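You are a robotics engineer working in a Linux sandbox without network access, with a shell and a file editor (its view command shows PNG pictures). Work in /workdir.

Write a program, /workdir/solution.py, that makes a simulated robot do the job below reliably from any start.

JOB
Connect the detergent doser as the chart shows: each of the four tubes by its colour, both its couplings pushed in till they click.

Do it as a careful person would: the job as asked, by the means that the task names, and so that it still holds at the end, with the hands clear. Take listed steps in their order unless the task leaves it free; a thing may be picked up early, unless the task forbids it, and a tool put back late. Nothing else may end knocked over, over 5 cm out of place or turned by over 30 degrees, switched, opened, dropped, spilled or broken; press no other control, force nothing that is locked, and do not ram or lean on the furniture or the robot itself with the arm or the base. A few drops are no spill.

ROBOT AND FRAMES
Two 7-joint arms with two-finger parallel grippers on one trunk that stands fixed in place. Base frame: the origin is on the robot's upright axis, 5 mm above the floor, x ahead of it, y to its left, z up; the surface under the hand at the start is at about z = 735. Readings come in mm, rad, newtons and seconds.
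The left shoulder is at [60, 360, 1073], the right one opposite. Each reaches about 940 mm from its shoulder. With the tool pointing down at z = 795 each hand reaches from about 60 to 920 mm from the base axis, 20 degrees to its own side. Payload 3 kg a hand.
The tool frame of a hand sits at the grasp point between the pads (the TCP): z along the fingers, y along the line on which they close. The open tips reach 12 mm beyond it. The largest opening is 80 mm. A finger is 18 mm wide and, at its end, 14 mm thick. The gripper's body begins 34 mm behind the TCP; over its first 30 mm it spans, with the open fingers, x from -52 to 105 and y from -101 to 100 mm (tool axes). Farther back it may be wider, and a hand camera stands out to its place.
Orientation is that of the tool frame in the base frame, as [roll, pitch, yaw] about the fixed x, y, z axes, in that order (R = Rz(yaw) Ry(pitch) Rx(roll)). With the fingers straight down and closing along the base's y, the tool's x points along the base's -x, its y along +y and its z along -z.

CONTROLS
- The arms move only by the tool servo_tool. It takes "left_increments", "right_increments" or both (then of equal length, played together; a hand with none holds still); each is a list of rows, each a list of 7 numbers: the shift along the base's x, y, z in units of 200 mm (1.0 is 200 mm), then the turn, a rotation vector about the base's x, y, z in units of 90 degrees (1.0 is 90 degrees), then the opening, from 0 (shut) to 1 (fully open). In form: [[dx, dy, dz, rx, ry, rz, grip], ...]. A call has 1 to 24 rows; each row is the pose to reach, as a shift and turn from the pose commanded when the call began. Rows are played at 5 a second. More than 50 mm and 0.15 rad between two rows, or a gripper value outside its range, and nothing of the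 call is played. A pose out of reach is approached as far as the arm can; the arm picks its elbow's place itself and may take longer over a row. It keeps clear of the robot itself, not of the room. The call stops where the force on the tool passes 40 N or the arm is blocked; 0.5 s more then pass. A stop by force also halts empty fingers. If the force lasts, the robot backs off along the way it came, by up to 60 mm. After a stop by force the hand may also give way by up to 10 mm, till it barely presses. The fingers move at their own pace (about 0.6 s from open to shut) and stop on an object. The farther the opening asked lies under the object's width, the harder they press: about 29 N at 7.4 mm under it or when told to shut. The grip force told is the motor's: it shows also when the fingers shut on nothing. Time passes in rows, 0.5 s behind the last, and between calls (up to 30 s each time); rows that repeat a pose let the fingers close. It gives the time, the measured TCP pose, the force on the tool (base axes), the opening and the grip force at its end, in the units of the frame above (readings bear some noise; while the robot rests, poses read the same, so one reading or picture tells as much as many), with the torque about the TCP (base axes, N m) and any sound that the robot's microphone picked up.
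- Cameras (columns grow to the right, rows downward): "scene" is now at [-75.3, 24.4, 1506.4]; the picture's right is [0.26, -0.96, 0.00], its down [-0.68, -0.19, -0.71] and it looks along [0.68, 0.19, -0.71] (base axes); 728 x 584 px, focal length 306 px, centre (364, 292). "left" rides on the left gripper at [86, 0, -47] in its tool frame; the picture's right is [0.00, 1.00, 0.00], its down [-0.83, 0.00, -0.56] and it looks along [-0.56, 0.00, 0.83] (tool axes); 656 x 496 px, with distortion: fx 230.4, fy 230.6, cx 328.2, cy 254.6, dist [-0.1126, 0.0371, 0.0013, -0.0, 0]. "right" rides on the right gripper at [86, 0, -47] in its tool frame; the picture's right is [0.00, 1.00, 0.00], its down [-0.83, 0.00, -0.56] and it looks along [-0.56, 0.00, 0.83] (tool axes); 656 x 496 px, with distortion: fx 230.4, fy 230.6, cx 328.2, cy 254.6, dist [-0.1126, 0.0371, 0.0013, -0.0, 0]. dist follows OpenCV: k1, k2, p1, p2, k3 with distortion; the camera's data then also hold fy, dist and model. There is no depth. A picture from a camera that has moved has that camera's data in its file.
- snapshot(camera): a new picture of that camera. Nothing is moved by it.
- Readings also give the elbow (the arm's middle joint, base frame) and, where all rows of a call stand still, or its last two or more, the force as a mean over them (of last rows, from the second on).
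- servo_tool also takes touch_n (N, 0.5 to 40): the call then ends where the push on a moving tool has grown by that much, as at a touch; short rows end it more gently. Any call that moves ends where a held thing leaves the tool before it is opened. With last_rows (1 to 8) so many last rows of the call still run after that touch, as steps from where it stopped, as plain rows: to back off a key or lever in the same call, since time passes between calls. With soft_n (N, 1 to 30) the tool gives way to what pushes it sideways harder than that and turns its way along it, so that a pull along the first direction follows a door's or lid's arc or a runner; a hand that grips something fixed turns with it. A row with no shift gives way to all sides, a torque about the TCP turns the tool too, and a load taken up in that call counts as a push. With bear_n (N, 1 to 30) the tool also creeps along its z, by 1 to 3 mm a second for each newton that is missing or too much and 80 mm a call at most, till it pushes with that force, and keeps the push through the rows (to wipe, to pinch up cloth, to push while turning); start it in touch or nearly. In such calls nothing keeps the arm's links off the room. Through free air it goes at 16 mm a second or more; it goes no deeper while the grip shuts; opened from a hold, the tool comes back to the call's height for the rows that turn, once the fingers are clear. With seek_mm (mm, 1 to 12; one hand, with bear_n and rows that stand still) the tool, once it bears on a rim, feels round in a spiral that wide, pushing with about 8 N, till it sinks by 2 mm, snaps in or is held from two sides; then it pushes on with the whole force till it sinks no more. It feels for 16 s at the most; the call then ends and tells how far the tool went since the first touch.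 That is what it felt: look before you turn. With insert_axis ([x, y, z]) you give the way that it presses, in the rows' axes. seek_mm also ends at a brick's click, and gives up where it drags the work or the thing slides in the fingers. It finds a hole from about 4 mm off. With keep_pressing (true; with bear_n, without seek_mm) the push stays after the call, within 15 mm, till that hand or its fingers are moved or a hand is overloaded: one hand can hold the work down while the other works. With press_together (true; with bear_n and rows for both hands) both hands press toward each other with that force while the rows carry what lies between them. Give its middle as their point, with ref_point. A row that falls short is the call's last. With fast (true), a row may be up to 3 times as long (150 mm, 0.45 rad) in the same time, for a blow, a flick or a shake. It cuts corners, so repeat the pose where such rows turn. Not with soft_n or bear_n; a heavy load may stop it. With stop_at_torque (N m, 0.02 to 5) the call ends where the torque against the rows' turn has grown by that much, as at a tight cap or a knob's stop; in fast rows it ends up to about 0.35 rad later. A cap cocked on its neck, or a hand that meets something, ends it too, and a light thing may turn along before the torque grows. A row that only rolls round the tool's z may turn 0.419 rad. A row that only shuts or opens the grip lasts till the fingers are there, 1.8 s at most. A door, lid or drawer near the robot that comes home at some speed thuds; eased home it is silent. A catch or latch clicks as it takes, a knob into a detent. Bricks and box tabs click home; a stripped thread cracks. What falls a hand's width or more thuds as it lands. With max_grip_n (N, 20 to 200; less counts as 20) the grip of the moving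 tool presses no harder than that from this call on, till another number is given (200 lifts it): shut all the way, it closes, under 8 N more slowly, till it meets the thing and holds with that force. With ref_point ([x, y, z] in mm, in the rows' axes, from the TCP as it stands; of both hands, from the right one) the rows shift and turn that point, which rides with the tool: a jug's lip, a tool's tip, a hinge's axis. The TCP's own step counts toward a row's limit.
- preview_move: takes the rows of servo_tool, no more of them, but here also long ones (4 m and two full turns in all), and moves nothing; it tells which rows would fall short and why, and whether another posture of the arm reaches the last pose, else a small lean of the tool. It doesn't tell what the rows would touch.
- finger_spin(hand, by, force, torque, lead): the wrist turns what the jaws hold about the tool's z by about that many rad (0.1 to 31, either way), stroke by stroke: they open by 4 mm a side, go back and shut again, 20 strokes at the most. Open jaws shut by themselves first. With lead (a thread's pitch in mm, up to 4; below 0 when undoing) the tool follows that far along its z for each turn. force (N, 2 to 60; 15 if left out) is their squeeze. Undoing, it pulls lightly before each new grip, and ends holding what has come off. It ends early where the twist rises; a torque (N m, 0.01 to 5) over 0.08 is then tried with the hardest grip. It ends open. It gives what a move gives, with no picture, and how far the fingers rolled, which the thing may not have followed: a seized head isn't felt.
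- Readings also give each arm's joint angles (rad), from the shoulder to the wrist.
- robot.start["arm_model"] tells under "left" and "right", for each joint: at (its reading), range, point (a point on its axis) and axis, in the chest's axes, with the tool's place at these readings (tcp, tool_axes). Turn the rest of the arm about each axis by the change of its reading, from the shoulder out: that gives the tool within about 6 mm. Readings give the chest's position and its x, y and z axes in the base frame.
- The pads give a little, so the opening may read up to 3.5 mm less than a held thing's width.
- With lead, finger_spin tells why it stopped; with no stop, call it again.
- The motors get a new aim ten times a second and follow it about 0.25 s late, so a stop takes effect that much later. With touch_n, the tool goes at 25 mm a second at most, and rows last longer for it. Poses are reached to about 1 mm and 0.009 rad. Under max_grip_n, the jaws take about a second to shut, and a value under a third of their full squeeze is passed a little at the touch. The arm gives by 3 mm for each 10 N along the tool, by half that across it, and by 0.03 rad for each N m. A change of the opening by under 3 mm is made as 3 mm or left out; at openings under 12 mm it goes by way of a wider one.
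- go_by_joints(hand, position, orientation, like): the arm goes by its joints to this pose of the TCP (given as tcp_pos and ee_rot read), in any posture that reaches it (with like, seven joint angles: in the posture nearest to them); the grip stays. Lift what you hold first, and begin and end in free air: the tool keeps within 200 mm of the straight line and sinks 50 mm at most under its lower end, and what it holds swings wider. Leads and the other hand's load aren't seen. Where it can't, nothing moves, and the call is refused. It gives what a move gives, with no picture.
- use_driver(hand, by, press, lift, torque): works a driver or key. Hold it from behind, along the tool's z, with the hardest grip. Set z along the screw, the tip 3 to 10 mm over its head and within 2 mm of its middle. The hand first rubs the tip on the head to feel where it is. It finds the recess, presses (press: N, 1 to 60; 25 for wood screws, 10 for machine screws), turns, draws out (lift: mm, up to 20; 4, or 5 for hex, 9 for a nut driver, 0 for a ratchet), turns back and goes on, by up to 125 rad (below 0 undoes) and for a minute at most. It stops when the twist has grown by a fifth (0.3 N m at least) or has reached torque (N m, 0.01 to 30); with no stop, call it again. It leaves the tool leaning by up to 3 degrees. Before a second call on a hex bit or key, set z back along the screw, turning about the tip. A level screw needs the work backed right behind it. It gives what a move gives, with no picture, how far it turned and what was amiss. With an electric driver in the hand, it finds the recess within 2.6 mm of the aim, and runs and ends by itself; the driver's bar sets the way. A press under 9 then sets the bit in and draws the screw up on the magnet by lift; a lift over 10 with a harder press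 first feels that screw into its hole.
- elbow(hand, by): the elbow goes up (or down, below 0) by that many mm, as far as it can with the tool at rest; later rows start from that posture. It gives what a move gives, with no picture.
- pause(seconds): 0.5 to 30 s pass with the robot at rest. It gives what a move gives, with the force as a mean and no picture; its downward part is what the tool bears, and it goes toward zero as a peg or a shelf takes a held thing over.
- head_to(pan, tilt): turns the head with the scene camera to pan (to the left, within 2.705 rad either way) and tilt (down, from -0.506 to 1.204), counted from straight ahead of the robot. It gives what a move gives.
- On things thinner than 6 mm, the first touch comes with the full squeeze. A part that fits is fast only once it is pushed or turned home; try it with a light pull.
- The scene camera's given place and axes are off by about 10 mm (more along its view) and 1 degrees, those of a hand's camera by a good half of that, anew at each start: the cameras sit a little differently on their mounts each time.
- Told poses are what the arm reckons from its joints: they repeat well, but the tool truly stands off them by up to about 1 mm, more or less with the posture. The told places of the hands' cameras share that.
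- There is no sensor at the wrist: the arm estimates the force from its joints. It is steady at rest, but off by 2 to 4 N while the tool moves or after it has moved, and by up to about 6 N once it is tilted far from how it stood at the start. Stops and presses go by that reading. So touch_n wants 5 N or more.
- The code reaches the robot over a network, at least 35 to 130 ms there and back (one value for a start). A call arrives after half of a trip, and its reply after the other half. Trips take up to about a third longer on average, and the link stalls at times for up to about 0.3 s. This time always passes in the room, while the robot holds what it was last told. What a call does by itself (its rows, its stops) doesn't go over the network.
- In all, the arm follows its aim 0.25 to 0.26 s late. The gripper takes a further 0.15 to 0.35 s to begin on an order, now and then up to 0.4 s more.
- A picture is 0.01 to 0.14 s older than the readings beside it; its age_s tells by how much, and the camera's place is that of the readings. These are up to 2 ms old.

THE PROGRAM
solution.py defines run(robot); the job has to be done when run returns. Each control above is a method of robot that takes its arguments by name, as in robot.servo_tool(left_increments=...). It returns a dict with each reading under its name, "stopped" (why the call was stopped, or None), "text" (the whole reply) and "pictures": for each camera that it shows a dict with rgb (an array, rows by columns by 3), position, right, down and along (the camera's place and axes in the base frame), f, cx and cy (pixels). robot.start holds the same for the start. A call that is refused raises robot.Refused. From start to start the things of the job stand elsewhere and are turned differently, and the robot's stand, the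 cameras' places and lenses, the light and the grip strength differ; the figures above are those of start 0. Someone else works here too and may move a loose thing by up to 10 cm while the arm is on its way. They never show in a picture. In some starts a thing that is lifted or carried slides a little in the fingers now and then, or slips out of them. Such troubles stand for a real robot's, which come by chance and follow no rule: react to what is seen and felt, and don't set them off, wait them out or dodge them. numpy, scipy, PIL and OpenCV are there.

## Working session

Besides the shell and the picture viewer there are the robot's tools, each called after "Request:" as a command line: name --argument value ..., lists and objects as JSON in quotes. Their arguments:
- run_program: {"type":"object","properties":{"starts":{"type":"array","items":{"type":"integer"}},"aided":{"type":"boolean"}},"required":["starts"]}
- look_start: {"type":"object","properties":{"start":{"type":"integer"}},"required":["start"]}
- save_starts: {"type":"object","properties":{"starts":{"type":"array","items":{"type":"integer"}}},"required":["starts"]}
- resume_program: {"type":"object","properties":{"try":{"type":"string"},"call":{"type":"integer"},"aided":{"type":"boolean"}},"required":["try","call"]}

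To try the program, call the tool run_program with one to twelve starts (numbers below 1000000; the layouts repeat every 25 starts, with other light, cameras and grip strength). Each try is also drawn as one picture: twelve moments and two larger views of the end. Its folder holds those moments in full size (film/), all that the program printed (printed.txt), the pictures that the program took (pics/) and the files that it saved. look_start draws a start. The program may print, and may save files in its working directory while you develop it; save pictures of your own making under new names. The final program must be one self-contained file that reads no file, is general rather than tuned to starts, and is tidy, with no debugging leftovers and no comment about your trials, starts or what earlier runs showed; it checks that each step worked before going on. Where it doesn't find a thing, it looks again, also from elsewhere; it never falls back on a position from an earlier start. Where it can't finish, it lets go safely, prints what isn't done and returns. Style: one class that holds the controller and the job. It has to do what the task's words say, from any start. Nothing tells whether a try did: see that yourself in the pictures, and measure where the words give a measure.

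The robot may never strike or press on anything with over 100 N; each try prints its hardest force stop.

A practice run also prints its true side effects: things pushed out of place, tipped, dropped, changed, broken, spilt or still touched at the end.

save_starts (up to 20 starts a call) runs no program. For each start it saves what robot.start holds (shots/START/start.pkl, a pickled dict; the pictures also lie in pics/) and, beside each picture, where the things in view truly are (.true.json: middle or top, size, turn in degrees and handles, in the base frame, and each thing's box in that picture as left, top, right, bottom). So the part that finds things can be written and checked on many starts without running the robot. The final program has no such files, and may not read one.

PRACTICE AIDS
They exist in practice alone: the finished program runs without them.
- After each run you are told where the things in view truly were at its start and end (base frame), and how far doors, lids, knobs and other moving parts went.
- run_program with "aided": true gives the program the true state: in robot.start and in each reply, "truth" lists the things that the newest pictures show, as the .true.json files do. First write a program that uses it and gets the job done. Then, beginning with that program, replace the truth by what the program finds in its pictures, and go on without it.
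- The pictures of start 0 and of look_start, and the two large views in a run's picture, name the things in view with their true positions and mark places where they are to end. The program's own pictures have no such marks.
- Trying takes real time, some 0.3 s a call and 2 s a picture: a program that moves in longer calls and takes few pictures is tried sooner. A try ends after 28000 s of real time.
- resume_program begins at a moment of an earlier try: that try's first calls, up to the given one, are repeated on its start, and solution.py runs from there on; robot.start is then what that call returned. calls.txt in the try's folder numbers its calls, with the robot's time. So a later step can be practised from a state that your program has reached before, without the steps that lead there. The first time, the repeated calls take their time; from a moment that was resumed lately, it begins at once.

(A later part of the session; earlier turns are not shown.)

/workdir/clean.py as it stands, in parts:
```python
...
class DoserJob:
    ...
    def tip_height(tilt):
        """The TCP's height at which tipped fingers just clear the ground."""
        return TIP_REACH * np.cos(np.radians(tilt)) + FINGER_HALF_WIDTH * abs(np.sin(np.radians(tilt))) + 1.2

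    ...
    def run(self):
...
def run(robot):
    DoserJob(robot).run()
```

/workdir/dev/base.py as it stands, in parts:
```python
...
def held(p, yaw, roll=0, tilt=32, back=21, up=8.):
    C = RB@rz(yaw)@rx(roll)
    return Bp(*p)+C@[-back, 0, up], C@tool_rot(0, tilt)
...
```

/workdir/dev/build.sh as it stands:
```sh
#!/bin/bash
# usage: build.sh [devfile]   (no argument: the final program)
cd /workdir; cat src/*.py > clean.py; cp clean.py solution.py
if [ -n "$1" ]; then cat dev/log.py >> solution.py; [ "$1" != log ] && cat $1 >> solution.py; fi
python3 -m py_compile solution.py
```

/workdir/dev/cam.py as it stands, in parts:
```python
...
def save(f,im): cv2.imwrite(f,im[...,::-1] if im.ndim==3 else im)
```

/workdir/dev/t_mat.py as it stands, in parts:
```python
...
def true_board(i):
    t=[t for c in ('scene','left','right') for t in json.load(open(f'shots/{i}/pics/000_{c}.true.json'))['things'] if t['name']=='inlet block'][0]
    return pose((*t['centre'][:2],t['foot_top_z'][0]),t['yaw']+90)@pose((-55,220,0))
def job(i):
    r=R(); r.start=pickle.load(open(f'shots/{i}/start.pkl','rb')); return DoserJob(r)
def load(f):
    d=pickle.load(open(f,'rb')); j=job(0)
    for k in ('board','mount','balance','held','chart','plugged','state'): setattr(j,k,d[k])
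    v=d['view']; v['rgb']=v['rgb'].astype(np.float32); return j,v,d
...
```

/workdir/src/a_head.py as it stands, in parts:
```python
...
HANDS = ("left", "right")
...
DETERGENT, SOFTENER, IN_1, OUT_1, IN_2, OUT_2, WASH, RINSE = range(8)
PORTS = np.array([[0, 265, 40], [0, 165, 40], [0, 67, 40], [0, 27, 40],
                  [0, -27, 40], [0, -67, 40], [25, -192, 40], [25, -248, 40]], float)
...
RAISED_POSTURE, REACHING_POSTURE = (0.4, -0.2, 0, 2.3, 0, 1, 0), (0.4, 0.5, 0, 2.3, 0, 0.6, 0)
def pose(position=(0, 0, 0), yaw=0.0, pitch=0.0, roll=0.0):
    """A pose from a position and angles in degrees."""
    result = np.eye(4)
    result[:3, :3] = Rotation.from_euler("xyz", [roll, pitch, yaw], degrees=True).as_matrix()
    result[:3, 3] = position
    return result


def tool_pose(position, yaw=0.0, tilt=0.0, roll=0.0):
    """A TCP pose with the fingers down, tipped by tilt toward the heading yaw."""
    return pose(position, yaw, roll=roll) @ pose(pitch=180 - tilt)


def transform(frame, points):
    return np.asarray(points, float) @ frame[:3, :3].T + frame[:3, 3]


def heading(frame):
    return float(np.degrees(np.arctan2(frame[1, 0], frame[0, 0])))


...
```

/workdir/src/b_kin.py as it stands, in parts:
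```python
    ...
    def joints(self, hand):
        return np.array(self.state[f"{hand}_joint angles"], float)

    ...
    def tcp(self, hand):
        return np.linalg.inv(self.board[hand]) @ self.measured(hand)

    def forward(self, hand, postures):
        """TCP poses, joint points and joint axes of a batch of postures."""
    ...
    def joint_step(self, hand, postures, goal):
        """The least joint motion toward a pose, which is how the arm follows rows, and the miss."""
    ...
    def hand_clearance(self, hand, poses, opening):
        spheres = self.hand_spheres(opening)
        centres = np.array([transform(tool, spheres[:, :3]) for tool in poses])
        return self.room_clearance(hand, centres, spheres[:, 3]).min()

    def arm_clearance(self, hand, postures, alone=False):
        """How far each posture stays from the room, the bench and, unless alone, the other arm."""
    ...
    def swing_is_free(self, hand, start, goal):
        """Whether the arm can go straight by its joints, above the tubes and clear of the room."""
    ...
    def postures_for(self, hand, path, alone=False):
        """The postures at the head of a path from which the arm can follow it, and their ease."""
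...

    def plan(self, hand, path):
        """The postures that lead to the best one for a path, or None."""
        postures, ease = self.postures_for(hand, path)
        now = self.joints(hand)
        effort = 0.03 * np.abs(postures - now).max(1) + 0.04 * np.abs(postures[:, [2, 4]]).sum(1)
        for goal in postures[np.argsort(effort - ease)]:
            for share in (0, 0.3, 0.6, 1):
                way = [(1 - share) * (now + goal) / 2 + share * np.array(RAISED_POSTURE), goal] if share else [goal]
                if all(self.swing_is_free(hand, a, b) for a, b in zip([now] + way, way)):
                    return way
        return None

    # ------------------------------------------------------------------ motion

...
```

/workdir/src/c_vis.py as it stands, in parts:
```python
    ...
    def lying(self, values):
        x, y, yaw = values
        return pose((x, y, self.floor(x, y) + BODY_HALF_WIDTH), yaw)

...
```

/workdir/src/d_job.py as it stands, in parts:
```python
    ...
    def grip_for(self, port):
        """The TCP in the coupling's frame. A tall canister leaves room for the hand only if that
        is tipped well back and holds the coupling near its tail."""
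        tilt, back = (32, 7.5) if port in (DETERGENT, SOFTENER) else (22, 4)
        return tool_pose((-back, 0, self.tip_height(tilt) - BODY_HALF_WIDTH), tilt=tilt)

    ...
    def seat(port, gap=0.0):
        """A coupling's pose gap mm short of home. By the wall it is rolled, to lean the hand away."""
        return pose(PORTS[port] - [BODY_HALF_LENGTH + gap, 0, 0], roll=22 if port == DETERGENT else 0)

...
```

View /workdir/start0/pics/000_scene.png

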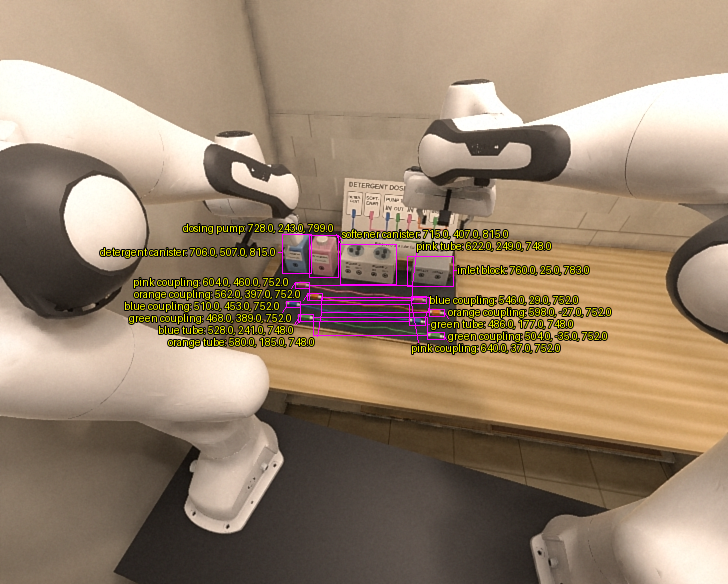

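View /workdir/start0/pics/000_right.png

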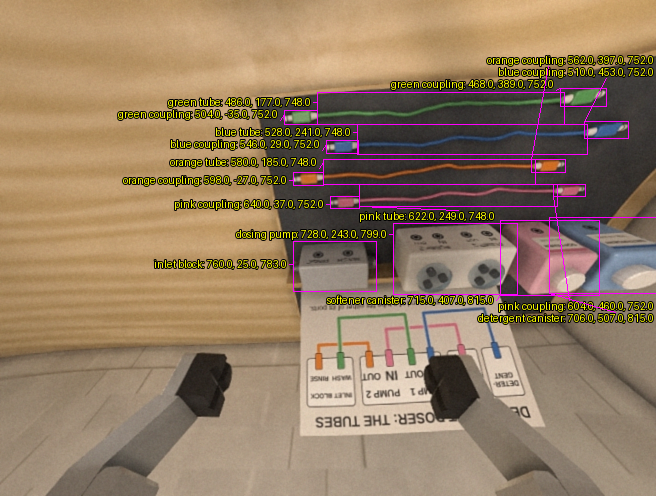

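```bash
cd /workdir && ls runs/004_start0 runs/003_start0 && cat runs/004_start0/trace.txt | cut -c1-230; cat runs/004_start0/printed.txt | tail -20; cat start0/pics/000_right.true.json 2>/dev/null | head -c 3000; cat shots/0/pics/000_right.true.json | head -c 5000
```

```text
runs/003_start0:
calls.txt
film
film.png
pics
printed.txt
s000_left.pkl
s001_left.pkl
s002_right.pkl
s003_left.pkl
s004_left.pkl
s005_right.pkl
s006_left.pkl
s007_right.pkl
s008_left.pkl
s009_left.pkl
s010_right.pkl
s011_right.pkl
solution.py

runs/004_start0:
calls.txt
film
film.png
pics
printed.txt
solution.py
trace.txt
v003_right_calibrate.pkl
v005_right_calibrate.pkl
v007_right_calibrate.pkl
v009_right_calibrate.pkl
v012_right_calibrate.pkl
v014_right_calibrate.pkl
v016_right_calibrate.pkl
v020_left_calibrate.pkl
v022_left_calibrate.pkl
v024_left_calibrate.pkl
v027_left_calibrate.pkl
v030_left_calibrate.pkl
v032_left_calibrate.pkl
v035_left_calibrate.pkl
v038_left_find.pkl
#1 t2.5 go_by l p[-270.7  133.8  451.8] F[ 0.6 -0.3 -1.9] gap 80.2/0.0 q[-0.22, -0.71, 0.2, 2.38, 0.13, 1.46, -0.08]   dq 0.02
#2 t4.1 go_by r p[-200.1 -129.9  220.3] F[ 0.7 -0.7  0.1] gap 80.2/0.1 q[0.78, 0.27, 0.03, 2.02, -0.19, 0.72, 0.87]   dq 0.04
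#3 snap right calibrate
#4 t6.2 go_by r p[-110.1  -79.6  150. ] F[-0.8 -1.3  0.1] gap 80.2/0.1 q[0.87, 0.71, -0.08, 1.47, -0.15, 0.93, 1.43]   dq 0.00
#5 snap right calibrate
#6 t8.0 go_by r p[ -59.9 -130.5  105.3] F[ 0.  -1.1 -0.1] gap 80.2/0.1 q[0.78, 0.83, -0.01, 1.39, -0.6, 0.94, 0.99]   dq 0.01
#7 snap right calibrate
#8 t10.0 go_by r p[ -90.1 -129.8   90.2] F[ 0.6 -2.1  0.1] gap 80.2/0.1 q[0.63, 0.84, 0.08, 1.4, -0.01, 0.98, 0.61]   dq 0.00
#9 snap right calibrate
#10 t11.8 go_by r p[ -73.5 -199.4  181.1] F[ 0.8 -0.9 -1.4] gap 80.2/0.1 q[0.61, 0.51, 0.0, 1.8, -0.03, 0.64, 0.5]   dq 0.01
#11 t13.5 go_by r p[ -60.  -109.8  105.5] F[-0.7 -1.3  1. ] gap 80.2/0.1 q[0.78, 0.77, -0.1, 1.78, -0.04, -0.03, 0.79]   dq 0.03
#12 snap right calibrate
#13 t16.0 go_by r p[-110.4 -180.7  140.2] F[ 0.6 -2.3 -0.8] gap 80.2/0.0 q[0.58, 0.51, 0.08, 1.95, -0.01, 0.42, -0.13]   dq 0.01
#14 snap right calibrate
#15 t19.0 go_by r p[-130.6 -170.2  219.6] F[ 0.9 -2.5  2.1] gap 80.2/0.0 q[1.61, 0.51, -0.93, 2.12, -0.02, 0.23, 0.79]   dq 0.02
#16 snap right calibrate
#17 t22.0 go_by r p[-158.8 -501.2  269.2] F[-0.1 -1.1 -1.9] gap 80.2/0.1 q[0.67, -0.09, -0.51, 2.35, -0.02, 0.74, 0.22]   dq 0.04
#18 t24.4 go_by r p[-365.7 -691.7  373.9] F[ 0.7 -2.4 -1.2] gap 80.2/0.2 q[-0.36, -0.69, -0.0, 2.58, 0.0, 1.25, -0.36]   dq 0.01
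#19 t26.6 go_by l p[-199.6   79.8  220. ] F[-0.7  0.8  0.5] gap 80.2/0.1 q[-0.22, -0.29, 0.39, 2.72, 0.13, 0.53, 0.14]   dq 0.04
#20 snap left calibrate
#21 t29.0 go_by l p[-109.9  130.3  149.3] F[-0.1 -0.9 -0.2] gap 80.2/0.0 q[0.35, 0.09, -0.34, 2.5, 0.28, 0.42, -0.77]   dq 0.03
#22 snap left calibrate
#23 t31.4 go_by l p[-60.3  79.7 105.3] F[-0.6 -1.4 -0.1] gap 80.2/0.0 q[0.13, 0.34, 0.01, 2.3, 1.26, 0.25, -0.91]   dq 0.02
#24 snap left calibrate
#25 t33.5 go_by l p[-66.4  57.3 105.2] F[ 0.4 -0.  -0.5] gap 80.2/0.0 q[0.13, 0.36, -0.01, 2.26, 0.65, 0.44, -0.39]   dq 0.02
#26 t35.1 go_by l p[-90.   80.6  90.3] F[ 0.2 -0.6 -0.5] gap 80.2/0.0 q[0.08, 0.38, 0.0, 2.22, 0.02, 0.63, 0.15]   dq 0.00
#27 snap left calibrate
#28 t37.5 go_by l p[-180.6  -54.2  327.5] F[ 0.9 -0.6 -1.3] gap 80.2/0.1 q[0.39, -0.2, 0.01, 2.3, 0.0, 1.0, 0.0]   dq 0.01
#29 t40.0 go_by l p[-60.4 100.3 104.7] F[-0.5 -2.  -2.4] gap 80.2/0.2 q[1.07, 0.64, -1.0, 2.43, -0.44, -0.1, 0.74]   dq 0.10
#30 snap left calibrate
#31 t42.1 go_by l p[-110.4   30.4  140.1] F[ 0.4  0.4 -2.1] gap 80.2/0.0 q[0.73, 0.22, -0.51, 2.41, -0.29, 0.41, 1.28]   dq 0.01
#32 snap left calibrate
#33 t44.7 go_by l p[-111.7   14.   211.5] F[ 0.  -1.2 -1.6] gap 80.2/0.1 q[-0.01, 0.0, 0.2, 2.56, -0.31, 0.16, 0.96]   dq 0.17
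#34 t47.3 go_by l p[-130.1   40.   219.8] F[-0.3 -2.2 -1.8] gap 80.2/0.0 q[-1.09, -0.21, 1.24, 2.71, -0.39, -0.09, 0.69]   dq 0.01
#35 snap left calibrate
#36 t50.2 go_by l p[-83.7 102.5 234.8] F[-1.  -0.5 -2.1] gap 80.2/0.0 q[-0.49, -0.02, 0.54, 2.44, -0.16, 0.44, 0.34]   dq 0.06
#37 t52.2 go_by l p[-94.8 149.6 200.4] F[ 1.4 -2.4 -0.1] gap 80.2/0.1 q[0.2, 0.17, -0.25, 2.17, 0.06, 0.98, -0.0]   dq 0.03
#38 snap left find
('blue', 'pink', 'blue', 'green', 'pink', 'orange', 'green', 'orange')
blue [-158.  221.    8.] 90 [(np.float64(0.73), 'left', 0)]
Traceback (most recent call last):
  File "solution.py", line 834, in run
    make(robot).run()
    ~~~~~~~~~~~~~~~^^
  File "solution.py", line 785, in run
    self.connect(DETERGENT, 220)
    ~~~~~~~~~~~~^^^^^^^^^^^^^^^^
  File "solution.py", line 765, in connect
    hand, coupling = self.pick(colour, side, expected, self.grip_for(port), route)
                     ~~~~~~~~~^^^^^^^^^^^^^^^^^^^^^^^^^^^^^^^^^^^^^^^^^^^^^^^^^^^^
  File "solution.py", line 710, in pick
    raise RuntimeError(f"no free way to the {colour} coupling")
RuntimeError: no free way to the blue coupling
{"time_s": 0.0, "things": [{"name": "green tube", "centre": [486.0, 177.0, 748.0], "corners": [[471.0, 361.0, 752.0], [502.0, -7.0, 752.0], [502.0, -7.0, 752.0], [471.0, 361.0, 752.0]], "top_z": 752.0, "box": [317, 92, 564, 124]}, {"name": "green coupling", "centre": [468.0, 389.0, 752.0], "size": [16.0, 16.0, 41.0], "yaw": -92.0, "tilt": 90, "foot_top_z": [744.0, 760.0], "box": [560, 88, 606, 106]}, {"name": "green coupling", "centre": [504.0, -35.0, 752.0], "size": [16.0, 16.0, 41.0], "yaw": -126.0, "tilt": 90, "foot_top_z": [744.0, 760.0], "box": [284, 110, 317, 124]}, {"name": "blue tube", "centre": [528.0, 241.0, 748.0], "corners": [[512.0, 425.0, 752.0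], [544.0, 56.0, 752.0], [544.0, 56.0, 752.0], [512.0, 425.0, 752.0]], "top_z": 752.0, "box": [357, 124, 587, 154]}, {"name": "blue coupling", "centre": [510.0, 453.0, 752.0], "size": [16.0, 16.0, 41.0], "yaw": -104.0, "tilt": 90, "foot_top_z": [744.0, 760.0], "box": [584, 121, 628, 138]}, {"name": "blue coupling", "centre": [546.0, 29.0, 752.0], "size": [16.0, 16.0, 41.0], "yaw": -101.0, "tilt": 90, "foot_top_z": [744.0, 760.0], "box": [326, 140, 358, 153]}, {"name": "orange tube", "centre": [580.0, 185.0, 748.0], "corners": [[564.0, 369.0, 752.0], [596.0, 1.0, 752.0], [596.0, 1.0, 752.0], [564.0, 369.0, 752.0]], "top_z": 752.0, "box": [323, 159, 535, 184]}, {"name": "orange coupling", "centre": [562.0, 397.0, 752.0], "size": [16.0, 16.0, 41.0], "yaw": -91.0, "tilt": 90, "foot_top_z": [744.0, 760.0], "box": [531, 159, 565, 172]}, {"name": "orange coupling", "centre": [598.0, -27.0, 752.0], "size": [16.0, 16.0, 41.0], "yaw": -111.0, "tilt": 90, "foot_top_z": [744.0, 760.0], "box": [293, 172, 323, 185]}, {"name": "pink tube", "centre": [622.0, 249.0, 748.0], "corners": [[606.0, 433.0, 752.0], [637.0, 64.0, 752.0], [637.0, 64.0, 752.0], [606.0, 433.0, 752.0]], "top_z": 752.0, "box": [359, 184, 557, 206]}, {"name": "pink coupling", "centre": [604.0, 460.0, 752.0], "size": [16.0, 16.0, 41.0], "yaw": -104.0, "tilt": 90, "foot_top_z": [744.0, 760.0], "box": [553, 184, 585, 196]}, {"name": "pink coupling", "centre": [640.0, 37.0, 752.0], "size": [16.0, 16.0, 41.0], "yaw": -101.0, "tilt": 90, "foot_top_z": [744.0, 760.0], "box": [330, 196, 359, 208]}, {"name": "detergent canister", "centre": [706.0, 507.0, 815.0], "size": [80.0, 85.0, 142.0], "yaw": -85.0, "tilt": 0, "foot_top_z": [744.0, 886.0], "box": [549, 217, 682, 293]}, {"name": "softener canister", "centre": [715.0, 407.0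, 815.0], "size": [80.0, 85.0, 142.0], "yaw": -85.0, "tilt": 0, "foot_top_z": [744.0, 886.0], "box": [500, 220, 599, 295]}, {"name": "inlet block", "centre": [760.0, 25.0, 783.0], "size": [161.0, 60.0, 78.0], "yaw": -85.0, "tilt": 0, "foot_top_z": [744.0, 822.0], "box": [293, 241, 376, 291]}, {"name": "dosing pump", "centre": [728.0, 243.0, 799.0], "size": [190.0, 85.0, 109.0], "yaw": -85.0, "tilt": 0, "foot_top_z": [744.0, 853.0], "box": [393, 223, 517, 294]}]}
```

```bash
cd /workdir && python3 - <<'E'
import re
s=open('src/b_kin.py').read()
old=s[s.index("    def plan(self"):s.index("    # ------------------------------------------------------------------ motion")]
new='''    def way_between(self, hand, start, goal, depth=2):
        """Postures that lead from one to another, bent upward where the straight way is not free."""
        if self.swing_is_free(hand, start, goal):
            return [goal]
        if depth == 0:
            return None
        low, high = np.transpose(self.robot.start["arm_model"][hand]["range"])
        middle = (start + goal)[None] / 2
        first, aim, last = self.forward(hand, np.vstack([start, middle, goal]))[0]
        aim[:3, 3] = (first[:3, 3] + last[:3, 3]) / 2 + np.array([-15, 0, 30]) * depth
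        for _ in range(6):
            middle = np.clip(middle + np.clip(self.joint_step(hand, middle, aim)[0], -0.2, 0.2), low + 0.1, high - 0.1)
        there = self.way_between(hand, start, middle[0], depth - 1)
        onward = there and self.way_between(hand, middle[0], goal, depth - 1)
        return onward and there + onward

    def plan(self, hand, path):
        """The postures that lead to the best one for a path, or None."""
        postures, ease = self.postures_for(hand, path)
        now, raised = self.joints(hand), np.array(RAISED_POSTURE)
        effort = 0.05 * np.abs(postures - now).max(1) + 0.04 * np.abs(postures[:, [2, 4]]).sum(1)
        up = self.way_between(hand, now, raised)
        for goal in postures[np.argsort(effort - ease)]:
            way = self.way_between(hand, now, goal)
            if way:
                return way
            down = up and self.way_between(hand, raised, goal)
            if down:
                return up + down
        return None

'''
open('src/b_kin.py','w').write(s.replace(old,new))
E
cat > dev/dry.py <<'E'
# kinematics-only stand-in: checks that the planner finds its ways on all saved layouts
exec(open('dev/t_mat.py').read().split("if __name__")[0])
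class Fake:
    class Refused(Exception): pass
    def __init__(s,i):
        s.start=pickle.load(open(f'shots/{i}/start.pkl','rb')); s.st={k:v for k,v in s.start.items() if k!='pictures'}; s.st['stopped']=None; s.t=0; s.n=0; s.hops=0
    def set(s,h,q):
        j=s.job; T=j.board[h]@j.forward(h,q[None])[0][0]
        s.st=dict(s.st); s.st[h+'_joint angles']=q; s.st[h+'_tcp_pos']=T[:3,3]; s.st[h+'_ee_rot']=Rotation.from_matrix(T[:3,:3]).as_euler('xyz'); s.n+=1; return s.st
    def go_by_joints(s,hand,position,orientation,like):
        s.t+=2.1; s.hops+=1; return s.set(hand,np.array(like))
    def servo_tool(s,**kw):
        h='left' if 'left_increments' in kw else 'right'; j=s.job; q=np.array(s.st[h+'_joint angles'],float)[None]
        for r in kw[h+'_increments']:
            r=np.array(r); g=j.aim[h].copy(); g[:3,3]+=r[:3]*200; g[:3,:3]=Rotation.from_rotvec(r[3:6]*np.pi/2).as_matrix()@g[:3,:3]
            if 'seek_mm' in kw: g[:3,3]+=18*np.array(kw['insert_axis'])
            for _ in range(4): q=q+j.joint_step(h,q,np.linalg.inv(j.board[h])@g)[0]
            s.t+=.2
        s.t+=.6; s.st[h+'_finger_gap']=max(15.6,r[6]*80)
        lo,hi=np.transpose(s.start['arm_model'][h]['range'])
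        if (q<lo).any() or (q>hi).any(): print('   LIMIT',q)
        if j.arm_clearance(h,q)[0]<3: print('   CLEAR',j.arm_clearance(h,q))
        return s.set(h,q[0])
class Dry(DoserJob):
    def setup(s,i):
        s.i=i; s.c={'pink':[(-63,220,90),(-63,-191,-90)],'orange':[(-110,161,90),(-110,-250,-90)],'blue':[(-157,221,90),(-157,-191,-90)],'green':[(-204,161,90),(-204,-251,-90)]}
        s.c={k:[s.lying(x) for x in v] for k,v in s.c.items()}; s.fixed=set()
    def locate_board(s): s.board={h:true_board(s.i) for h in HANDS}
    def calibrate(s,h): return []
    def read_chart(s,v): return ('blue','pink','blue','green','pink','orange','green','orange')
    def look(s,h): return h
    def loose_couplings(s,view,colour):
        eye=transform(s.tcp(view),(86,0,-47))
        return [f for k,f in enumerate(s.c[colour]) if (colour,k) not in s.fixed and np.linalg.norm(f[:2,3]-eye[:2])<1.2*eye[2]]
    def which(s,colour,f): return int(np.argmin([np.linalg.norm(g[:3,3]-f[:3,3]) for g in s.c[colour]]))
    def confirm(s,hand,colour,coupling):
        r=super().confirm(hand,colour,coupling); s.cur=(colour,s.which(colour,coupling)); return r
    def rake(s,colour,coupling):
        super().rake(colour,coupling); k=s.cur[1]; f=s.c[colour][k]
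        s.c[colour][k]=s.lying((f[0,3]-(45 if f[1,3]>0 else 25),f[1,3],heading(f))); print('   raked',colour)
    def carry(s,hand,frames,**kw):
        super().carry(hand,frames,**kw); c,k=s.cur
        for f in frames:
            s.c[c][k]=f
            if (c,1-k) not in s.fixed:
                a=transform(f,(-70,0,0)); g=s.c[c][1-k]; d=g[:2,3]-a[:2]; L=np.linalg.norm(d); M=342 if abs(f[1,0])>.9 else 315
                if L>M: s.c[c][1-k]=s.lying((*(a[:2]+d/L*M),np.degrees(np.arctan2(d[1],d[0]))))
    def let_go(s,hand):
        f=s.tcp(hand)@np.linalg.inv(s.held[hand]); super().let_go(hand)
        if f[2,3]>25: s.fixed.add(s.cur)
        else: s.c[s.cur[0]][s.cur[1]]=s.lying((f[0,3],f[1,3],heading(f)))
if __name__=='__main__':
  for i in map(int,sys.argv[1:]):
    r=Fake(i); j=r.job=Dry(r); j.setup(i); t=time.time(); print('==',i)
    try: j.run()
    except RuntimeError as e: print('   FAIL',e)
    print('   sim',round(r.t),'calls',r.n,'hops',r.hops,'cpu',round(time.time()-t))
E
dev/build.sh log && export OMP_NUM_THREADS=1 && (python3 dev/dry.py 0 1 2 3 4 5 > /tmp/d1.txt & python3 dev/dry.py 6 7 8 9 10 11 > /tmp/d2.txt; wait); cat /tmp/d1.txt /tmp/d2.txt | sed 's/np.float64//g' | grep -v "^('blue"
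```

```text
== 0
blue [-157.  221.    8.] 90 [((0.76), 'left', 0)]
DETERGENT left   [ 0. -0.  0.]
orange [-110. -250.    8.] -90 [((1.0), 'right', 0)]
pink [ -63. -191.    8.] -90 []
   raked pink
pink [ -88. -191.    8.] -90 [((1.0), 'left', 0)]
PUMP 2 IN left   [ 0.  0. -0.]
pink [-67. 150.   8.] 87 []
   raked pink
pink [-112.  150.    8.] 87 [((0.77), 'left', 0)]
SOFTENER left   [-0. -0. -0.]
blue [-160.  -45.    8.] -101 [((1.0), 'left', 0)]
PUMP 1 IN left   [ 0.  0. -0.]
orange [-137. -110.    8.] 84 [((1.0), 'left', 0)]
PUMP 2 OUT left   [ 0. -0.  0.]
orange [-168. -375.   -1.] -102 [((1.0), 'right', 0)]
RINSE right   [-0.  0. -0.]
green [-204.  161.    8.] 90 [((1.0), 'left', 0)]
PUMP 1 OUT left   [-0.  0. -0.]
green [-205. -226.    8.] -89 []
   raked green
green [-230. -226.    8.] -89 []
   raked green
green [-255. -226.   -1.] -89 []
   raked green
green [-280. -226.   -1.] -89 []
   raked green
   FAIL the green coupling cannot be grasped
   sim 295 calls 142 hops 56 cpu 8
== 1
blue [-157.  221.    8.] 90 [((0.83), 'left', 0)]
DETERGENT left   [-0.  0.  0.]
orange [-110. -250.    8.] -90 [((1.0), 'right', 0)]
pink [ -63. -191.    8.] -90 []
   raked pink
pink [ -88. -191.    8.] -90 [((1.0), 'left', 0)]
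PUMP 2 IN left   [ 0. -0.  0.]
pink [-67. 150.   8.] 87 []
   raked pink
pink [-112.  150.    8.] 87 [((0.96), 'left', 0)]
SOFTENER left   [-0. -0. -0.]
blue [-160.  -45.    8.] -101 [((1.0), 'left', 0)]
PUMP 1 IN left   [-0.  0.  0.]
orange [-137. -110.    8.] 84 [((1.0), 'left', 0)]
PUMP 2 OUT left   [-0. -0.  0.]
orange [-168. -375.   -1.] -102 [((1.0), 'right', 0)]
RINSE right   [-0.  0.  0.]
green [-204.  161.    8.] 90 [((1.0), 'left', 0)]
PUMP 1 OUT left   [-0.  0.  0.]
green [-205. -226.    8.] -89 []
   raked green
green [-230. -226.    8.] -89 []
   raked green
green [-255. -226.   -1.] -89 []
   raked green
green [-280. -226.   -1.] -89 []
   raked green
   FAIL the green coupling cannot be grasped
   sim 286 calls 138 hops 52 cpu 8
== 2
blue [-157.  221.    8.] 90 [((0.78), 'left', 0)]
DETERGENT left   [ 0. -0.  0.]
orange [-110. -250.    8.] -90 [((1.0), 'right', 0)]
pink [ -63. -191.    8.] -90 []
   raked pink
pink [ -88. -191.    8.] -90 [((1.0), 'left', 0)]
PUMP 2 IN left   [0. 0. 0.]
pink [-67. 150.   8.] 87 []
   raked pink
pink [-112.  150.    8.] 87 [((0.77), 'left', 0)]
SOFTENER left   [-0.  0.  0.]
blue [-160.  -45.    8.] -101 [((1.0), 'left', 0)]
PUMP 1 IN left   [0. 0. 0.]
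orange [-137. -110.    8.] 84 [((1.0), 'left', 0)]
PUMP 2 OUT left   [-0.  0.  0.]
orange [-168. -375.   -1.] -102 [((1.0), 'right', 0)]
RINSE right   [ 0. -0.  0.]
green [-204.  161.    8.] 90 [((1.0), 'left', 0)]
PUMP 1 OUT left   [-0. -0.  0.]
green [-205. -226.    8.] -89 []
   raked green
green [-230. -226.    8.] -89 []
   raked green
green [-255. -226.   -1.] -89 []
   raked green
green [-280. -226.   -1.] -89 []
   raked green
   FAIL the green coupling cannot be grasped
   sim 290 calls 140 hops 54 cpu 8
== 3
blue [-157.  221.    8.] 90 [((0.82), 'left', 0)]
DETERGENT left   [-0.  0.  0.]
orange [-110. -250.    8.] -90 [((1.0), 'right', 0)]
pink [ -63. -191.    8.] -90 []
   raked pink
pink [ -88. -191.    8.] -90 [((1.0), 'left', 0)]
PUMP 2 IN left   [0. 0. 0.]
pink [-67. 150.   8.] 87 []
   raked pink
pink [-112.  150.    8.] 87 [((1.0), 'left', 0)]
SOFTENER left   [-0.  0.  0.]
blue [-160.  -45.    8.] -101 [((1.0), 'left', 0)]
PUMP 1 IN left   [ 0. -0. -0.]
orange [-137. -110.    8.] 84 [((1.0), 'left', 0)]
PUMP 2 OUT left   [-0. -0. -0.]
orange [-168. -375.   -1.] -102 [((1.0), 'right', 0)]
RINSE right   [ 0.  0. -0.]
green [-204.  161.    8.] 90 [((1.0), 'left', 0)]
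PUMP 1 OUT left   [-0.  0.  0.]
green [-205. -226.    8.] -89 []
   raked green
green [-230. -226.    8.] -89 []
   raked green
green [-255. -226.   -1.] -89 []
   raked green
green [-280. -226.   -1.] -89 []
   raked green
   FAIL the green coupling cannot be grasped
   sim 284 calls 137 hops 51 cpu 8
== 4
blue [-157.  221.    8.] 90 [((0.8), 'left', 0)]
DETERGENT left   [ 0. -0.  0.]
orange [-110. -250.    8.] -90 [((1.0), 'right', 0)]
pink [ -63. -191.    8.] -90 []
   raked pink
pink [ -88. -191.    8.] -90 [((1.0), 'left', 0)]
PUMP 2 IN left   [-0.  0. -0.]
pink [-67. 150.   8.] 87 []
   raked pink
pink [-112.  150.    8.] 87 [((0.8), 'left', 0)]
SOFTENER left   [-0.  0.  0.]
blue [-160.  -45.    8.] -101 [((1.0), 'left', 0)]
PUMP 1 IN left   [-0.  0. -0.]
orange [-137. -110.    8.] 84 [((1.0), 'left', 0)]
PUMP 2 OUT left   [-0.  0.  0.]
orange [-168. -375.   -1.] -102 [((1.0), 'right', 0)]
RINSE right   [-0.  0. -0.]
green [-204.  161.    8.] 90 [((1.0), 'left', 0)]
PUMP 1 OUT left   [0. 0. 0.]
green [-205. -226.    8.] -89 []
   raked green
green [-230. -226.    8.] -89 []
   raked green
green [-255. -226.   -1.] -89 []
   raked green
green [-280. -226.   -1.] -89 []
   raked green
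   FAIL the green coupling cannot be grasped
   sim 292 calls 141 hops 55 cpu 8
== 5
blue [-157.  221.    8.] 90 [((0.77), 'left', 0)]
DETERGENT left   [0. 0. 0.]
orange [-110. -250.    8.] -90 [((1.0), 'right', 0)]
pink [ -63. -191.    8.] -90 []
   raked pink
pink [ -88. -191.    8.] -90 [((0.99), 'right', 0)]
PUMP 2 IN right   [0. 0. 0.]
pink [-67. 150.   8.] 87 []
   raked pink
pink [-112.  150.    8.] 87 [((0.75), 'left', 0)]
SOFTENER left   [0. 0. 0.]
blue [-160.  -45.    8.] -101 [((1.0), 'left', 0)]
PUMP 1 IN left   [0. 0. 0.]
orange [-137. -110.    8.] 84 [((1.0), 'left', 0)]
PUMP 2 OUT left   [0. 0. 0.]
orange [-168. -375.   -1.] -102 [((1.0), 'right', 0)]
RINSE right   [ 0. -0.  0.]
green [-204.  161.    8.] 90 [((1.0), 'left', 0)]
PUMP 1 OUT left   [-0.  0.  0.]
green [-205. -226.    8.] -89 []
   raked green
green [-230. -226.    8.] -89 []
   raked green
green [-255. -226.   -1.] -89 []
   raked green
green [-280. -226.   -1.] -89 []
   raked green
   FAIL the green coupling cannot be grasped
   sim 290 calls 140 hops 54 cpu 8
== 6
blue [-157.  221.    8.] 90 [((0.74), 'left', 0)]
DETERGENT left   [ 0. -0.  0.]
orange [-110. -250.    8.] -90 [((1.0), 'right', 0)]
pink [ -63. -191.    8.] -90 []
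   raked pink
pink [ -88. -191.    8.] -90 [((1.0), 'right', 0)]
PUMP 2 IN right   [ 0. -0.  0.]
pink [-67. 150.   8.] 87 []
   raked pink
pink [-112.  150.    8.] 87 [((0.72), 'left', 0)]
SOFTENER left   [-0.  0.  0.]
blue [-160.  -45.    8.] -101 [((0.99), 'left', 0)]
PUMP 1 IN left   [0. 0. 0.]
orange [-137. -110.    8.] 84 [((1.0), 'left', 0)]
PUMP 2 OUT left   [0. 0. 0.]
orange [-168. -375.   -1.] -102 [((1.0), 'right', 0)]
RINSE right   [0. 0. 0.]
green [-204.  161.    8.] 90 [((1.0), 'left', 0)]
PUMP 1 OUT left   [-0. -0.  0.]
green [-205. -226.    8.] -89 []
   raked green
green [-230. -226.    8.] -89 []
   raked green
green [-255. -226.   -1.] -89 []
   raked green
green [-280. -226.   -1.] -89 []
   raked green
   FAIL the green coupling cannot be grasped
   sim 292 calls 141 hops 55 cpu 8
== 7
blue [-157.  221.    8.] 90 [((0.69), 'left', 0), ((0.65), 'left', -8)]
DETERGENT left   [ 0.  0. -0.]
orange [-110. -250.    8.] -90 [((1.0), 'right', 0)]
pink [ -63. -191.    8.] -90 []
   raked pink
pink [ -88. -191.    8.] -90 [((1.0), 'right', 0)]
PUMP 2 IN right   [ 0.  0. -0.]
pink [-67. 150.   8.] 87 []
   raked pink
pink [-112.  150.    8.] 87 [((0.77), 'left', 0)]
SOFTENER left   [-0. -0.  0.]
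blue [-160.  -45.    8.] -101 [((0.96), 'left', 0)]
PUMP 1 IN left   [0. 0. 0.]
orange [-137. -110.    8.] 84 [((0.91), 'left', 0)]
PUMP 2 OUT left   [0. 0. 0.]
orange [-168. -375.   -1.] -102 [((1.0), 'right', 0)]
RINSE right   [-0.  0.  0.]
green [-204.  161.    8.] 90 [((1.0), 'left', 0)]
PUMP 1 OUT left   [-0.  0.  0.]
green [-205. -226.    8.] -89 []
   raked green
green [-230. -226.    8.] -89 []
   raked green
green [-255. -226.   -1.] -89 []
   raked green
green [-280. -226.   -1.] -89 []
   raked green
   FAIL the green coupling cannot be grasped
   sim 290 calls 140 hops 54 cpu 8
== 8
blue [-157.  221.    8.] 90 [((0.76), 'left', 0)]
DETERGENT left   [-0. -0. -0.]
orange [-110. -250.    8.] -90 [((1.0), 'right', 0)]
pink [ -63. -191.    8.] -90 []
   raked pink
pink [ -88. -191.    8.] -90 [((1.0), 'right', 0)]
PUMP 2 IN right   [0. 0. 0.]
pink [-67. 150.   8.] 87 []
   raked pink
pink [-112.  150.    8.] 87 [((0.73), 'left', 0)]
SOFTENER left   [-0. -0. -0.]
blue [-160.  -45.    8.] -101 [((1.0), 'left', 0)]
PUMP 1 IN left   [ 0.  0. -0.]
orange [-137. -110.    8.] 84 [((1.0), 'left', 0)]
PUMP 2 OUT left   [-0.  0.  0.]
orange [-168. -375.   -1.] -102 [((1.0), 'right', 0)]
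RINSE right   [-0. -0. -0.]
green [-204.  161.    8.] 90 [((1.0), 'left', 0)]
PUMP 1 OUT left   [-0.  0.  0.]
green [-205. -226.    8.] -89 []
   raked green
green [-230. -226.    8.] -89 []
   raked green
green [-255. -226.   -1.] -89 []
   raked green
green [-280. -226.   -1.] -89 []
   raked green
   FAIL the green coupling cannot be grasped
   sim 286 calls 138 hops 52 cpu 8
== 9
blue [-157.  221.    8.] 90 [((0.81), 'left', 0)]
DETERGENT left   [ 0.  0. -0.]
orange [-110. -250.    8.] -90 [((0.93), 'right', 0)]
pink [ -63. -191.    8.] -90 []
   raked pink
pink [ -88. -191.    8.] -90 [((1.0), 'left', 0)]
PUMP 2 IN left   [ 0.  0. -0.]
pink [-67. 150.   8.] 87 []
   raked pink
pink [-112.  150.    8.] 87 [((0.8), 'left', 0)]
SOFTENER left   [-0. -0. -0.]
blue [-160.  -45.    8.] -101 [((1.0), 'left', 0)]
PUMP 1 IN left   [-0. -0. -0.]
orange [-137. -110.    8.] 84 [((1.0), 'left', 0)]
PUMP 2 OUT left   [ 0. -0. -0.]
orange [-168. -375.   -1.] -102 [((1.0), 'right', 0)]
RINSE right   [ 0.  0. -0.]
green [-204.  161.    8.] 90 [((1.0), 'left', 0)]
PUMP 1 OUT left   [ 0.  0. -0.]
green [-205. -226.    8.] -89 []
   raked green
green [-230. -226.    8.] -89 []
   raked green
green [-255. -226.   -1.] -89 []
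   raked green
green [-280. -226.   -1.] -89 []
   raked green
   FAIL the green coupling cannot be grasped
   sim 295 calls 142 hops 56 cpu 8
== 10
blue [-157.  221.    8.] 90 [((0.83), 'left', 0)]
DETERGENT left   [-0.  0. -0.]
orange [-110. -250.    8.] -90 [((0.99), 'right', 0)]
pink [ -63. -191.    8.] -90 []
   raked pink
pink [ -88. -191.    8.] -90 [((1.0), 'left', 0)]
PUMP 2 IN left   [0. 0. 0.]
pink [-67. 150.   8.] 87 []
   raked pink
pink [-112.  150.    8.] 87 [((0.99), 'left', 0)]
SOFTENER left   [-0. -0.  0.]
blue [-160.  -45.    8.] -101 [((1.0), 'left', 0)]
PUMP 1 IN left   [-0.  0.  0.]
orange [-137. -110.    8.] 84 [((1.0), 'left', 0)]
PUMP 2 OUT left   [-0.  0.  0.]
orange [-168. -375.   -1.] -102 [((1.0), 'right', 0)]
RINSE right   [-0.  0.  0.]
green [-204.  161.    8.] 90 [((1.0), 'left', 0)]
PUMP 1 OUT left   [-0.  0. -0.]
green [-205. -226.    8.] -89 []
   raked green
green [-230. -226.    8.] -89 []
   raked green
green [-255. -226.   -1.] -89 []
   raked green
green [-280. -226.   -1.] -89 []
   raked green
   FAIL the green coupling cannot be grasped
   sim 290 calls 140 hops 54 cpu 8
== 11
blue [-157.  221.    8.] 90 [((0.82), 'left', 0)]
DETERGENT left   [0. 0. 0.]
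orange [-110. -250.    8.] -90 [((1.0), 'right', 0)]
pink [ -63. -191.    8.] -90 []
   raked pink
pink [ -88. -191.    8.] -90 [((1.0), 'right', 0)]
PUMP 2 IN right   [0. 0. 0.]
pink [-67. 150.   8.] 87 []
   raked pink
pink [-112.  150.    8.] 87 [((1.0), 'left', 0)]
SOFTENER left   [-0.  0.  0.]
blue [-160.  -45.    8.] -101 [((1.0), 'left', 0)]
PUMP 1 IN left   [-0. -0.  0.]
orange [-137. -110.    8.] 84 [((1.0), 'left', 0)]
PUMP 2 OUT left   [0. 0. 0.]
orange [-168. -375.   -1.] -102 [((1.0), 'right', 0)]
RINSE right   [-0.  0.  0.]
green [-204.  161.    8.] 90 [((1.0), 'left', 0)]
PUMP 1 OUT left   [ 0. -0.  0.]
green [-205. -226.    8.] -89 []
   raked green
green [-230. -226.    8.] -89 []
   raked green
green [-255. -226.   -1.] -89 []
   raked green
green [-280. -226.   -1.] -89 []
   raked green
   FAIL the green coupling cannot be grasped
   sim 282 calls 136 hops 50 cpu 8
```

```bash
cd /workdir && cat > /tmp/t.py <<'E'
exec(open('dev/t_mat.py').read().split("if __name__")[0])
j=job(0); j.board={h:true_board(0) for h in HANDS}
for port in (0,1,2,3,6,7):
  for tilt,back in ((10,4),(15,4),(22,4),(27,6),(32,7.5)):
    g=tool_pose((-back,0,j.tip_height(tilt)-8),tilt=tilt)
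    print(port,tilt,back,[round(j.hand_clearance('left',[pose(PORTS[port]-[14,0,0],roll=r)@g],26),1) for r in (-10,0,8,15,22)])
E
python3 /tmp/t.py | sed 's/np.float64//g'
```

```text
0 10 4 [(-26.5), (-18.9), (-19.5), (-21.1), (-16.8)]
0 15 4 [(-26.5), (-14.9), (-15.5), (-17.2), (-14.9)]
0 22 4 [(-26.2), (-11.0), (-12.2), (-12.2), (-12.2)]
0 27 6 [(-25.8), (-11.0), (-4.5), (-4.5), (-4.5)]
0 32 7.5 [(-25.3), (-11.0), (-4.5), (2.6), (2.8)]
1 10 4 [(-19.9), (-18.9), (-19.5), (-21.1), (-16.8)]
1 15 4 [(-15.9), (-14.9), (-15.5), (-17.2), (-14.9)]
1 22 4 [(-11.2), (-10.1), (-12.2), (-12.2), (-12.2)]
1 27 6 [(-4.5), (-4.5), (-4.5), (-4.5), (-4.5)]
1 32 7.5 [(2.8), (2.8), (2.8), (2.8), (2.8)]
2 10 4 [(-3.8), (-5.9), (-8.9), (-8.9), (-8.9)]
2 15 4 [(0.2), (-1.9), (-3.8), (-3.8), (-3.8)]
2 22 4 [(4.4), (4.7), (3.8), (3.8), (3.8)]
2 27 6 [(6.4), (6.4), (6.4), (6.4), (6.4)]
2 32 7.5 [(7.4), (7.4), (7.4), (7.4), (7.4)]
3 10 4 [(-8.9), (-5.9), (-8.9), (-8.9), (-8.9)]
3 15 4 [(-3.8), (-1.9), (-3.8), (-3.8), (-3.8)]
3 22 4 [(3.8), (4.7), (3.8), (3.8), (3.8)]
3 27 6 [(6.4), (6.4), (6.4), (6.4), (6.4)]
3 32 7.5 [(7.4), (7.4), (7.4), (7.4), (7.4)]
6 10 4 [(-11.8), (-4.0), (4.8), (4.0), (4.0)]
6 15 4 [(-11.9), (-4.0), (6.1), (6.1), (6.1)]
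6 22 4 [(-11.3), (-4.0), (5.1), (5.1), (5.1)]
6 27 6 [(-5.4), (-2.0), (6.4), (6.4), (6.4)]
6 32 7.5 [(0.0), (2.1), (7.4), (7.4), (7.4)]
7 10 4 [(4.2), (7.0), (7.0), (5.8), (5.6)]
7 15 4 [(6.1), (6.1), (6.1), (6.1), (6.1)]
7 22 4 [(5.1), (5.1), (5.1), (5.1), (5.1)]
7 27 6 [(6.4), (6.4), (6.4), (6.4), (6.4)]
7 32 7.5 [(7.4), (7.4), (7.4), (7.4), (7.4)]
```

```bash
cd /workdir && python3 - <<'E'
s=open('src/d_job.py').read()
s=s.replace("roll=22 if port == DETERGENT else 0)","roll={DETERGENT: 22, WASH: 12}.get(port, 0))")
s=s.replace("(32, 7.5) if port in (DETERGENT, SOFTENER) else (22, 4)","(32, 7.5) if port in (DETERGENT, SOFTENER) else (24, 4.5)")
open('src/d_job.py','w').write(s)
E
dev/build.sh log && export OMP_NUM_THREADS=1 && (python3 dev/dry.py 0 1 2 3 4 5 > /tmp/d1.txt & python3 dev/dry.py 6 7 8 9 10 11 > /tmp/d2.txt; wait); cat /tmp/d1.txt /tmp/d2.txt | grep -E "==|FAIL|sim|LIMIT|CLEAR" | paste -sd' ' | sed 's/==/\n/g'
```

```text
 0    sim 284 calls 139 hops 56 cpu 7 
 1    sim 269 calls 132 hops 49 cpu 7 
 2    sim 273 calls 134 hops 51 cpu 7 
 3    sim 267 calls 131 hops 48 cpu 7 
 4    sim 277 calls 136 hops 53 cpu 7 
 5    sim 273 calls 134 hops 51 cpu 7 
 6    sim 275 calls 135 hops 52 cpu 7 
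 7    sim 275 calls 135 hops 52 cpu 7 
 8    sim 267 calls 131 hops 48 cpu 7 
 9    sim 271 calls 133 hops 50 cpu 7 
 10    sim 271 calls 133 hops 50 cpu 7 
 11    sim 264 calls 130 hops 47 cpu 7
```

Request:
run_program --starts '[0]' --aided true

```text
start 0: the program crashed; ended at 53 s after 39 calls; force stops 0; side effects: none; picture: runs/005_start0/film.png
truly, at the start (base frame, mm): green tube middle [486.0, 177.0, 748.0]; green coupling middle [468.0, 389.0, 752.0], turned -92.0 degrees; green coupling middle [504.0, -35.0, 752.0], turned -126.0 degrees; blue tube middle [528.0, 241.0, 748.0]; blue coupling middle [510.0, 453.0, 752.0], turned -104.0 degrees; blue coupling middle [546.0, 29.0, 752.0], turned -101.0 degrees; orange tube middle [580.0, 185.0, 748.0]; orange coupling middle [562.0, 397.0, 752.0], turned -91.0 degrees; orange coupling middle [598.0, -27.0, 752.0], turned -111.0 degrees; pink tube middle [622.0, 249.0, 748.0]; pink coupling middle [604.0, 460.0, 752.0], turned -104.0 degrees; pink coupling middle [640.0, 37.0, 752.0], turned -101.0 degrees; detergent canister middle [706.0, 507.0, 815.0], turned -85.0 degrees; softener canister middle [715.0, 407.0, 815.0], turned -85.0 degrees; inlet block middle [760.0, 25.0, 783.0], turned -85.0 degrees; dosing pump middle [728.0, 243.0, 799.0], turned -85.0 degrees
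truly, at the end (base frame, mm): green tube middle [486.0, 177.0, 748.0]; green coupling middle [468.0, 389.0, 752.0], turned -92.0 degrees; green coupling middle [504.0, -35.0, 752.0], turned -126.0 degrees; blue tube middle [528.0, 241.0, 748.0]; blue coupling middle [510.0, 453.0, 752.0], turned -104.0 degrees; blue coupling middle [546.0, 29.0, 752.0], turned -101.0 degrees; orange tube middle [580.0, 185.0, 748.0]; orange coupling middle [562.0, 397.0, 752.0], turned -91.0 degrees; orange coupling middle [598.0, -27.0, 752.0], turned -111.0 degrees; pink tube middle [622.0, 249.0, 748.0]; pink coupling middle [604.0, 460.0, 752.0], turned -104.0 degrees; pink coupling middle [640.0, 37.0, 752.0], turned -101.0 degrees; softener canister middle [715.0, 407.0, 815.0], turned -85.0 degrees; detergent canister middle [706.0, 507.0, 815.0], turned -85.0 degrees; doser work board middle [715.0, 257.0, 765.0], turned -85.0 degrees; dosing pump middle [728.0, 243.0, 799.0], turned -85.0 degrees
('blue', 'pink', 'blue', 'green', 'pink', 'orange', 'green', 'orange')
blue [-158.  220.    8.] 90 [(np.float64(0.73), 'left', 0)]
Traceback (most recent call last):
  File "solution.py", line 853, in run
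    make(robot).run()
    ~~~~~~~~~~~~~~~^^
  File "solution.py", line 804, in run
    self.connect(DETERGENT, 220)
    ~~~~~~~~~~~~^^^^^^^^^^^^^^^^
  File "solution.py", line 784, in connect
    hand, coupling = self.pick(colour, side, expected, self.grip_for(port), route)
                     ~~~~~~~~~^^^^^^^^^^^^^^^^^^^^^^^^^^^^^^^^^^^^^^^^^^^^^^^^^^^^
  File "solution.py", line 730, in pick
    view, coupling = self.confirm(hand, colour, coupling)
                     ~~~~~~~~~~~~^^^^^^^^^^^^^^^^^^^^^^^^
  File "solution.py", line 654, in confirm
    raise RuntimeError(f"the {colour} coupling is not where it was seen")
RuntimeError: the blue coupling is not where it was seen
```

```bash
cd /workdir && cat > dev/mont.py <<'E'
import sys,pickle
from PIL import Image, ImageDraw
out=sys.argv[1]; cols=int(sys.argv[2]); sc=float(sys.argv[3]); fs=sys.argv[4:]
ims=[]
for f in fs:
    if f.endswith('.pkl'):
        v=pickle.load(open(f,'rb'))['view']; m=Image.fromarray(v['rgb'])
        if v['name']!='scene': m=m.rotate(180)
    else: m=Image.open(f).convert('RGB')
    m=m.resize((int(m.width*sc),int(m.height*sc)),Image.LANCZOS); ImageDraw.Draw(m).text((3,3),f.split('/')[-1][:-4],fill='yellow'); ims.append(m)
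w=max(m.width for m in ims);h=max(m.height for m in ims)
o=Image.new('RGB',(w*cols,h*((len(ims)+cols-1)//cols)))
for i,m in enumerate(ims): o.paste(m,(i%cols*w,i//cols*h))
o.save(out)
E
tail -4 runs/005_start0/trace.txt; python3 dev/mont.py pics/a.png 2 1 runs/005_start0/v*find.pkl runs/005_start0/v*confirm.pkl
```

```text
#36 snap left find
#37 t51.3 go_by l p[-156.3  181.2  207. ] F[ 1.  -0.5  0.3] gap 80.2/0.1 q[0.98, 0.21, -1.14, 2.23, 0.26, 1.2, 0.58]   dq 0.05
#38 t53.4 go_by l p[-157.4  212.9   94.9] F[-0.1 -1.1  0.2] gap 80.2/0.2 q[1.28, 0.9, -1.31, 2.44, 1.18, 0.86, 0.74]   dq 0.04
#39 snap left confirm
```

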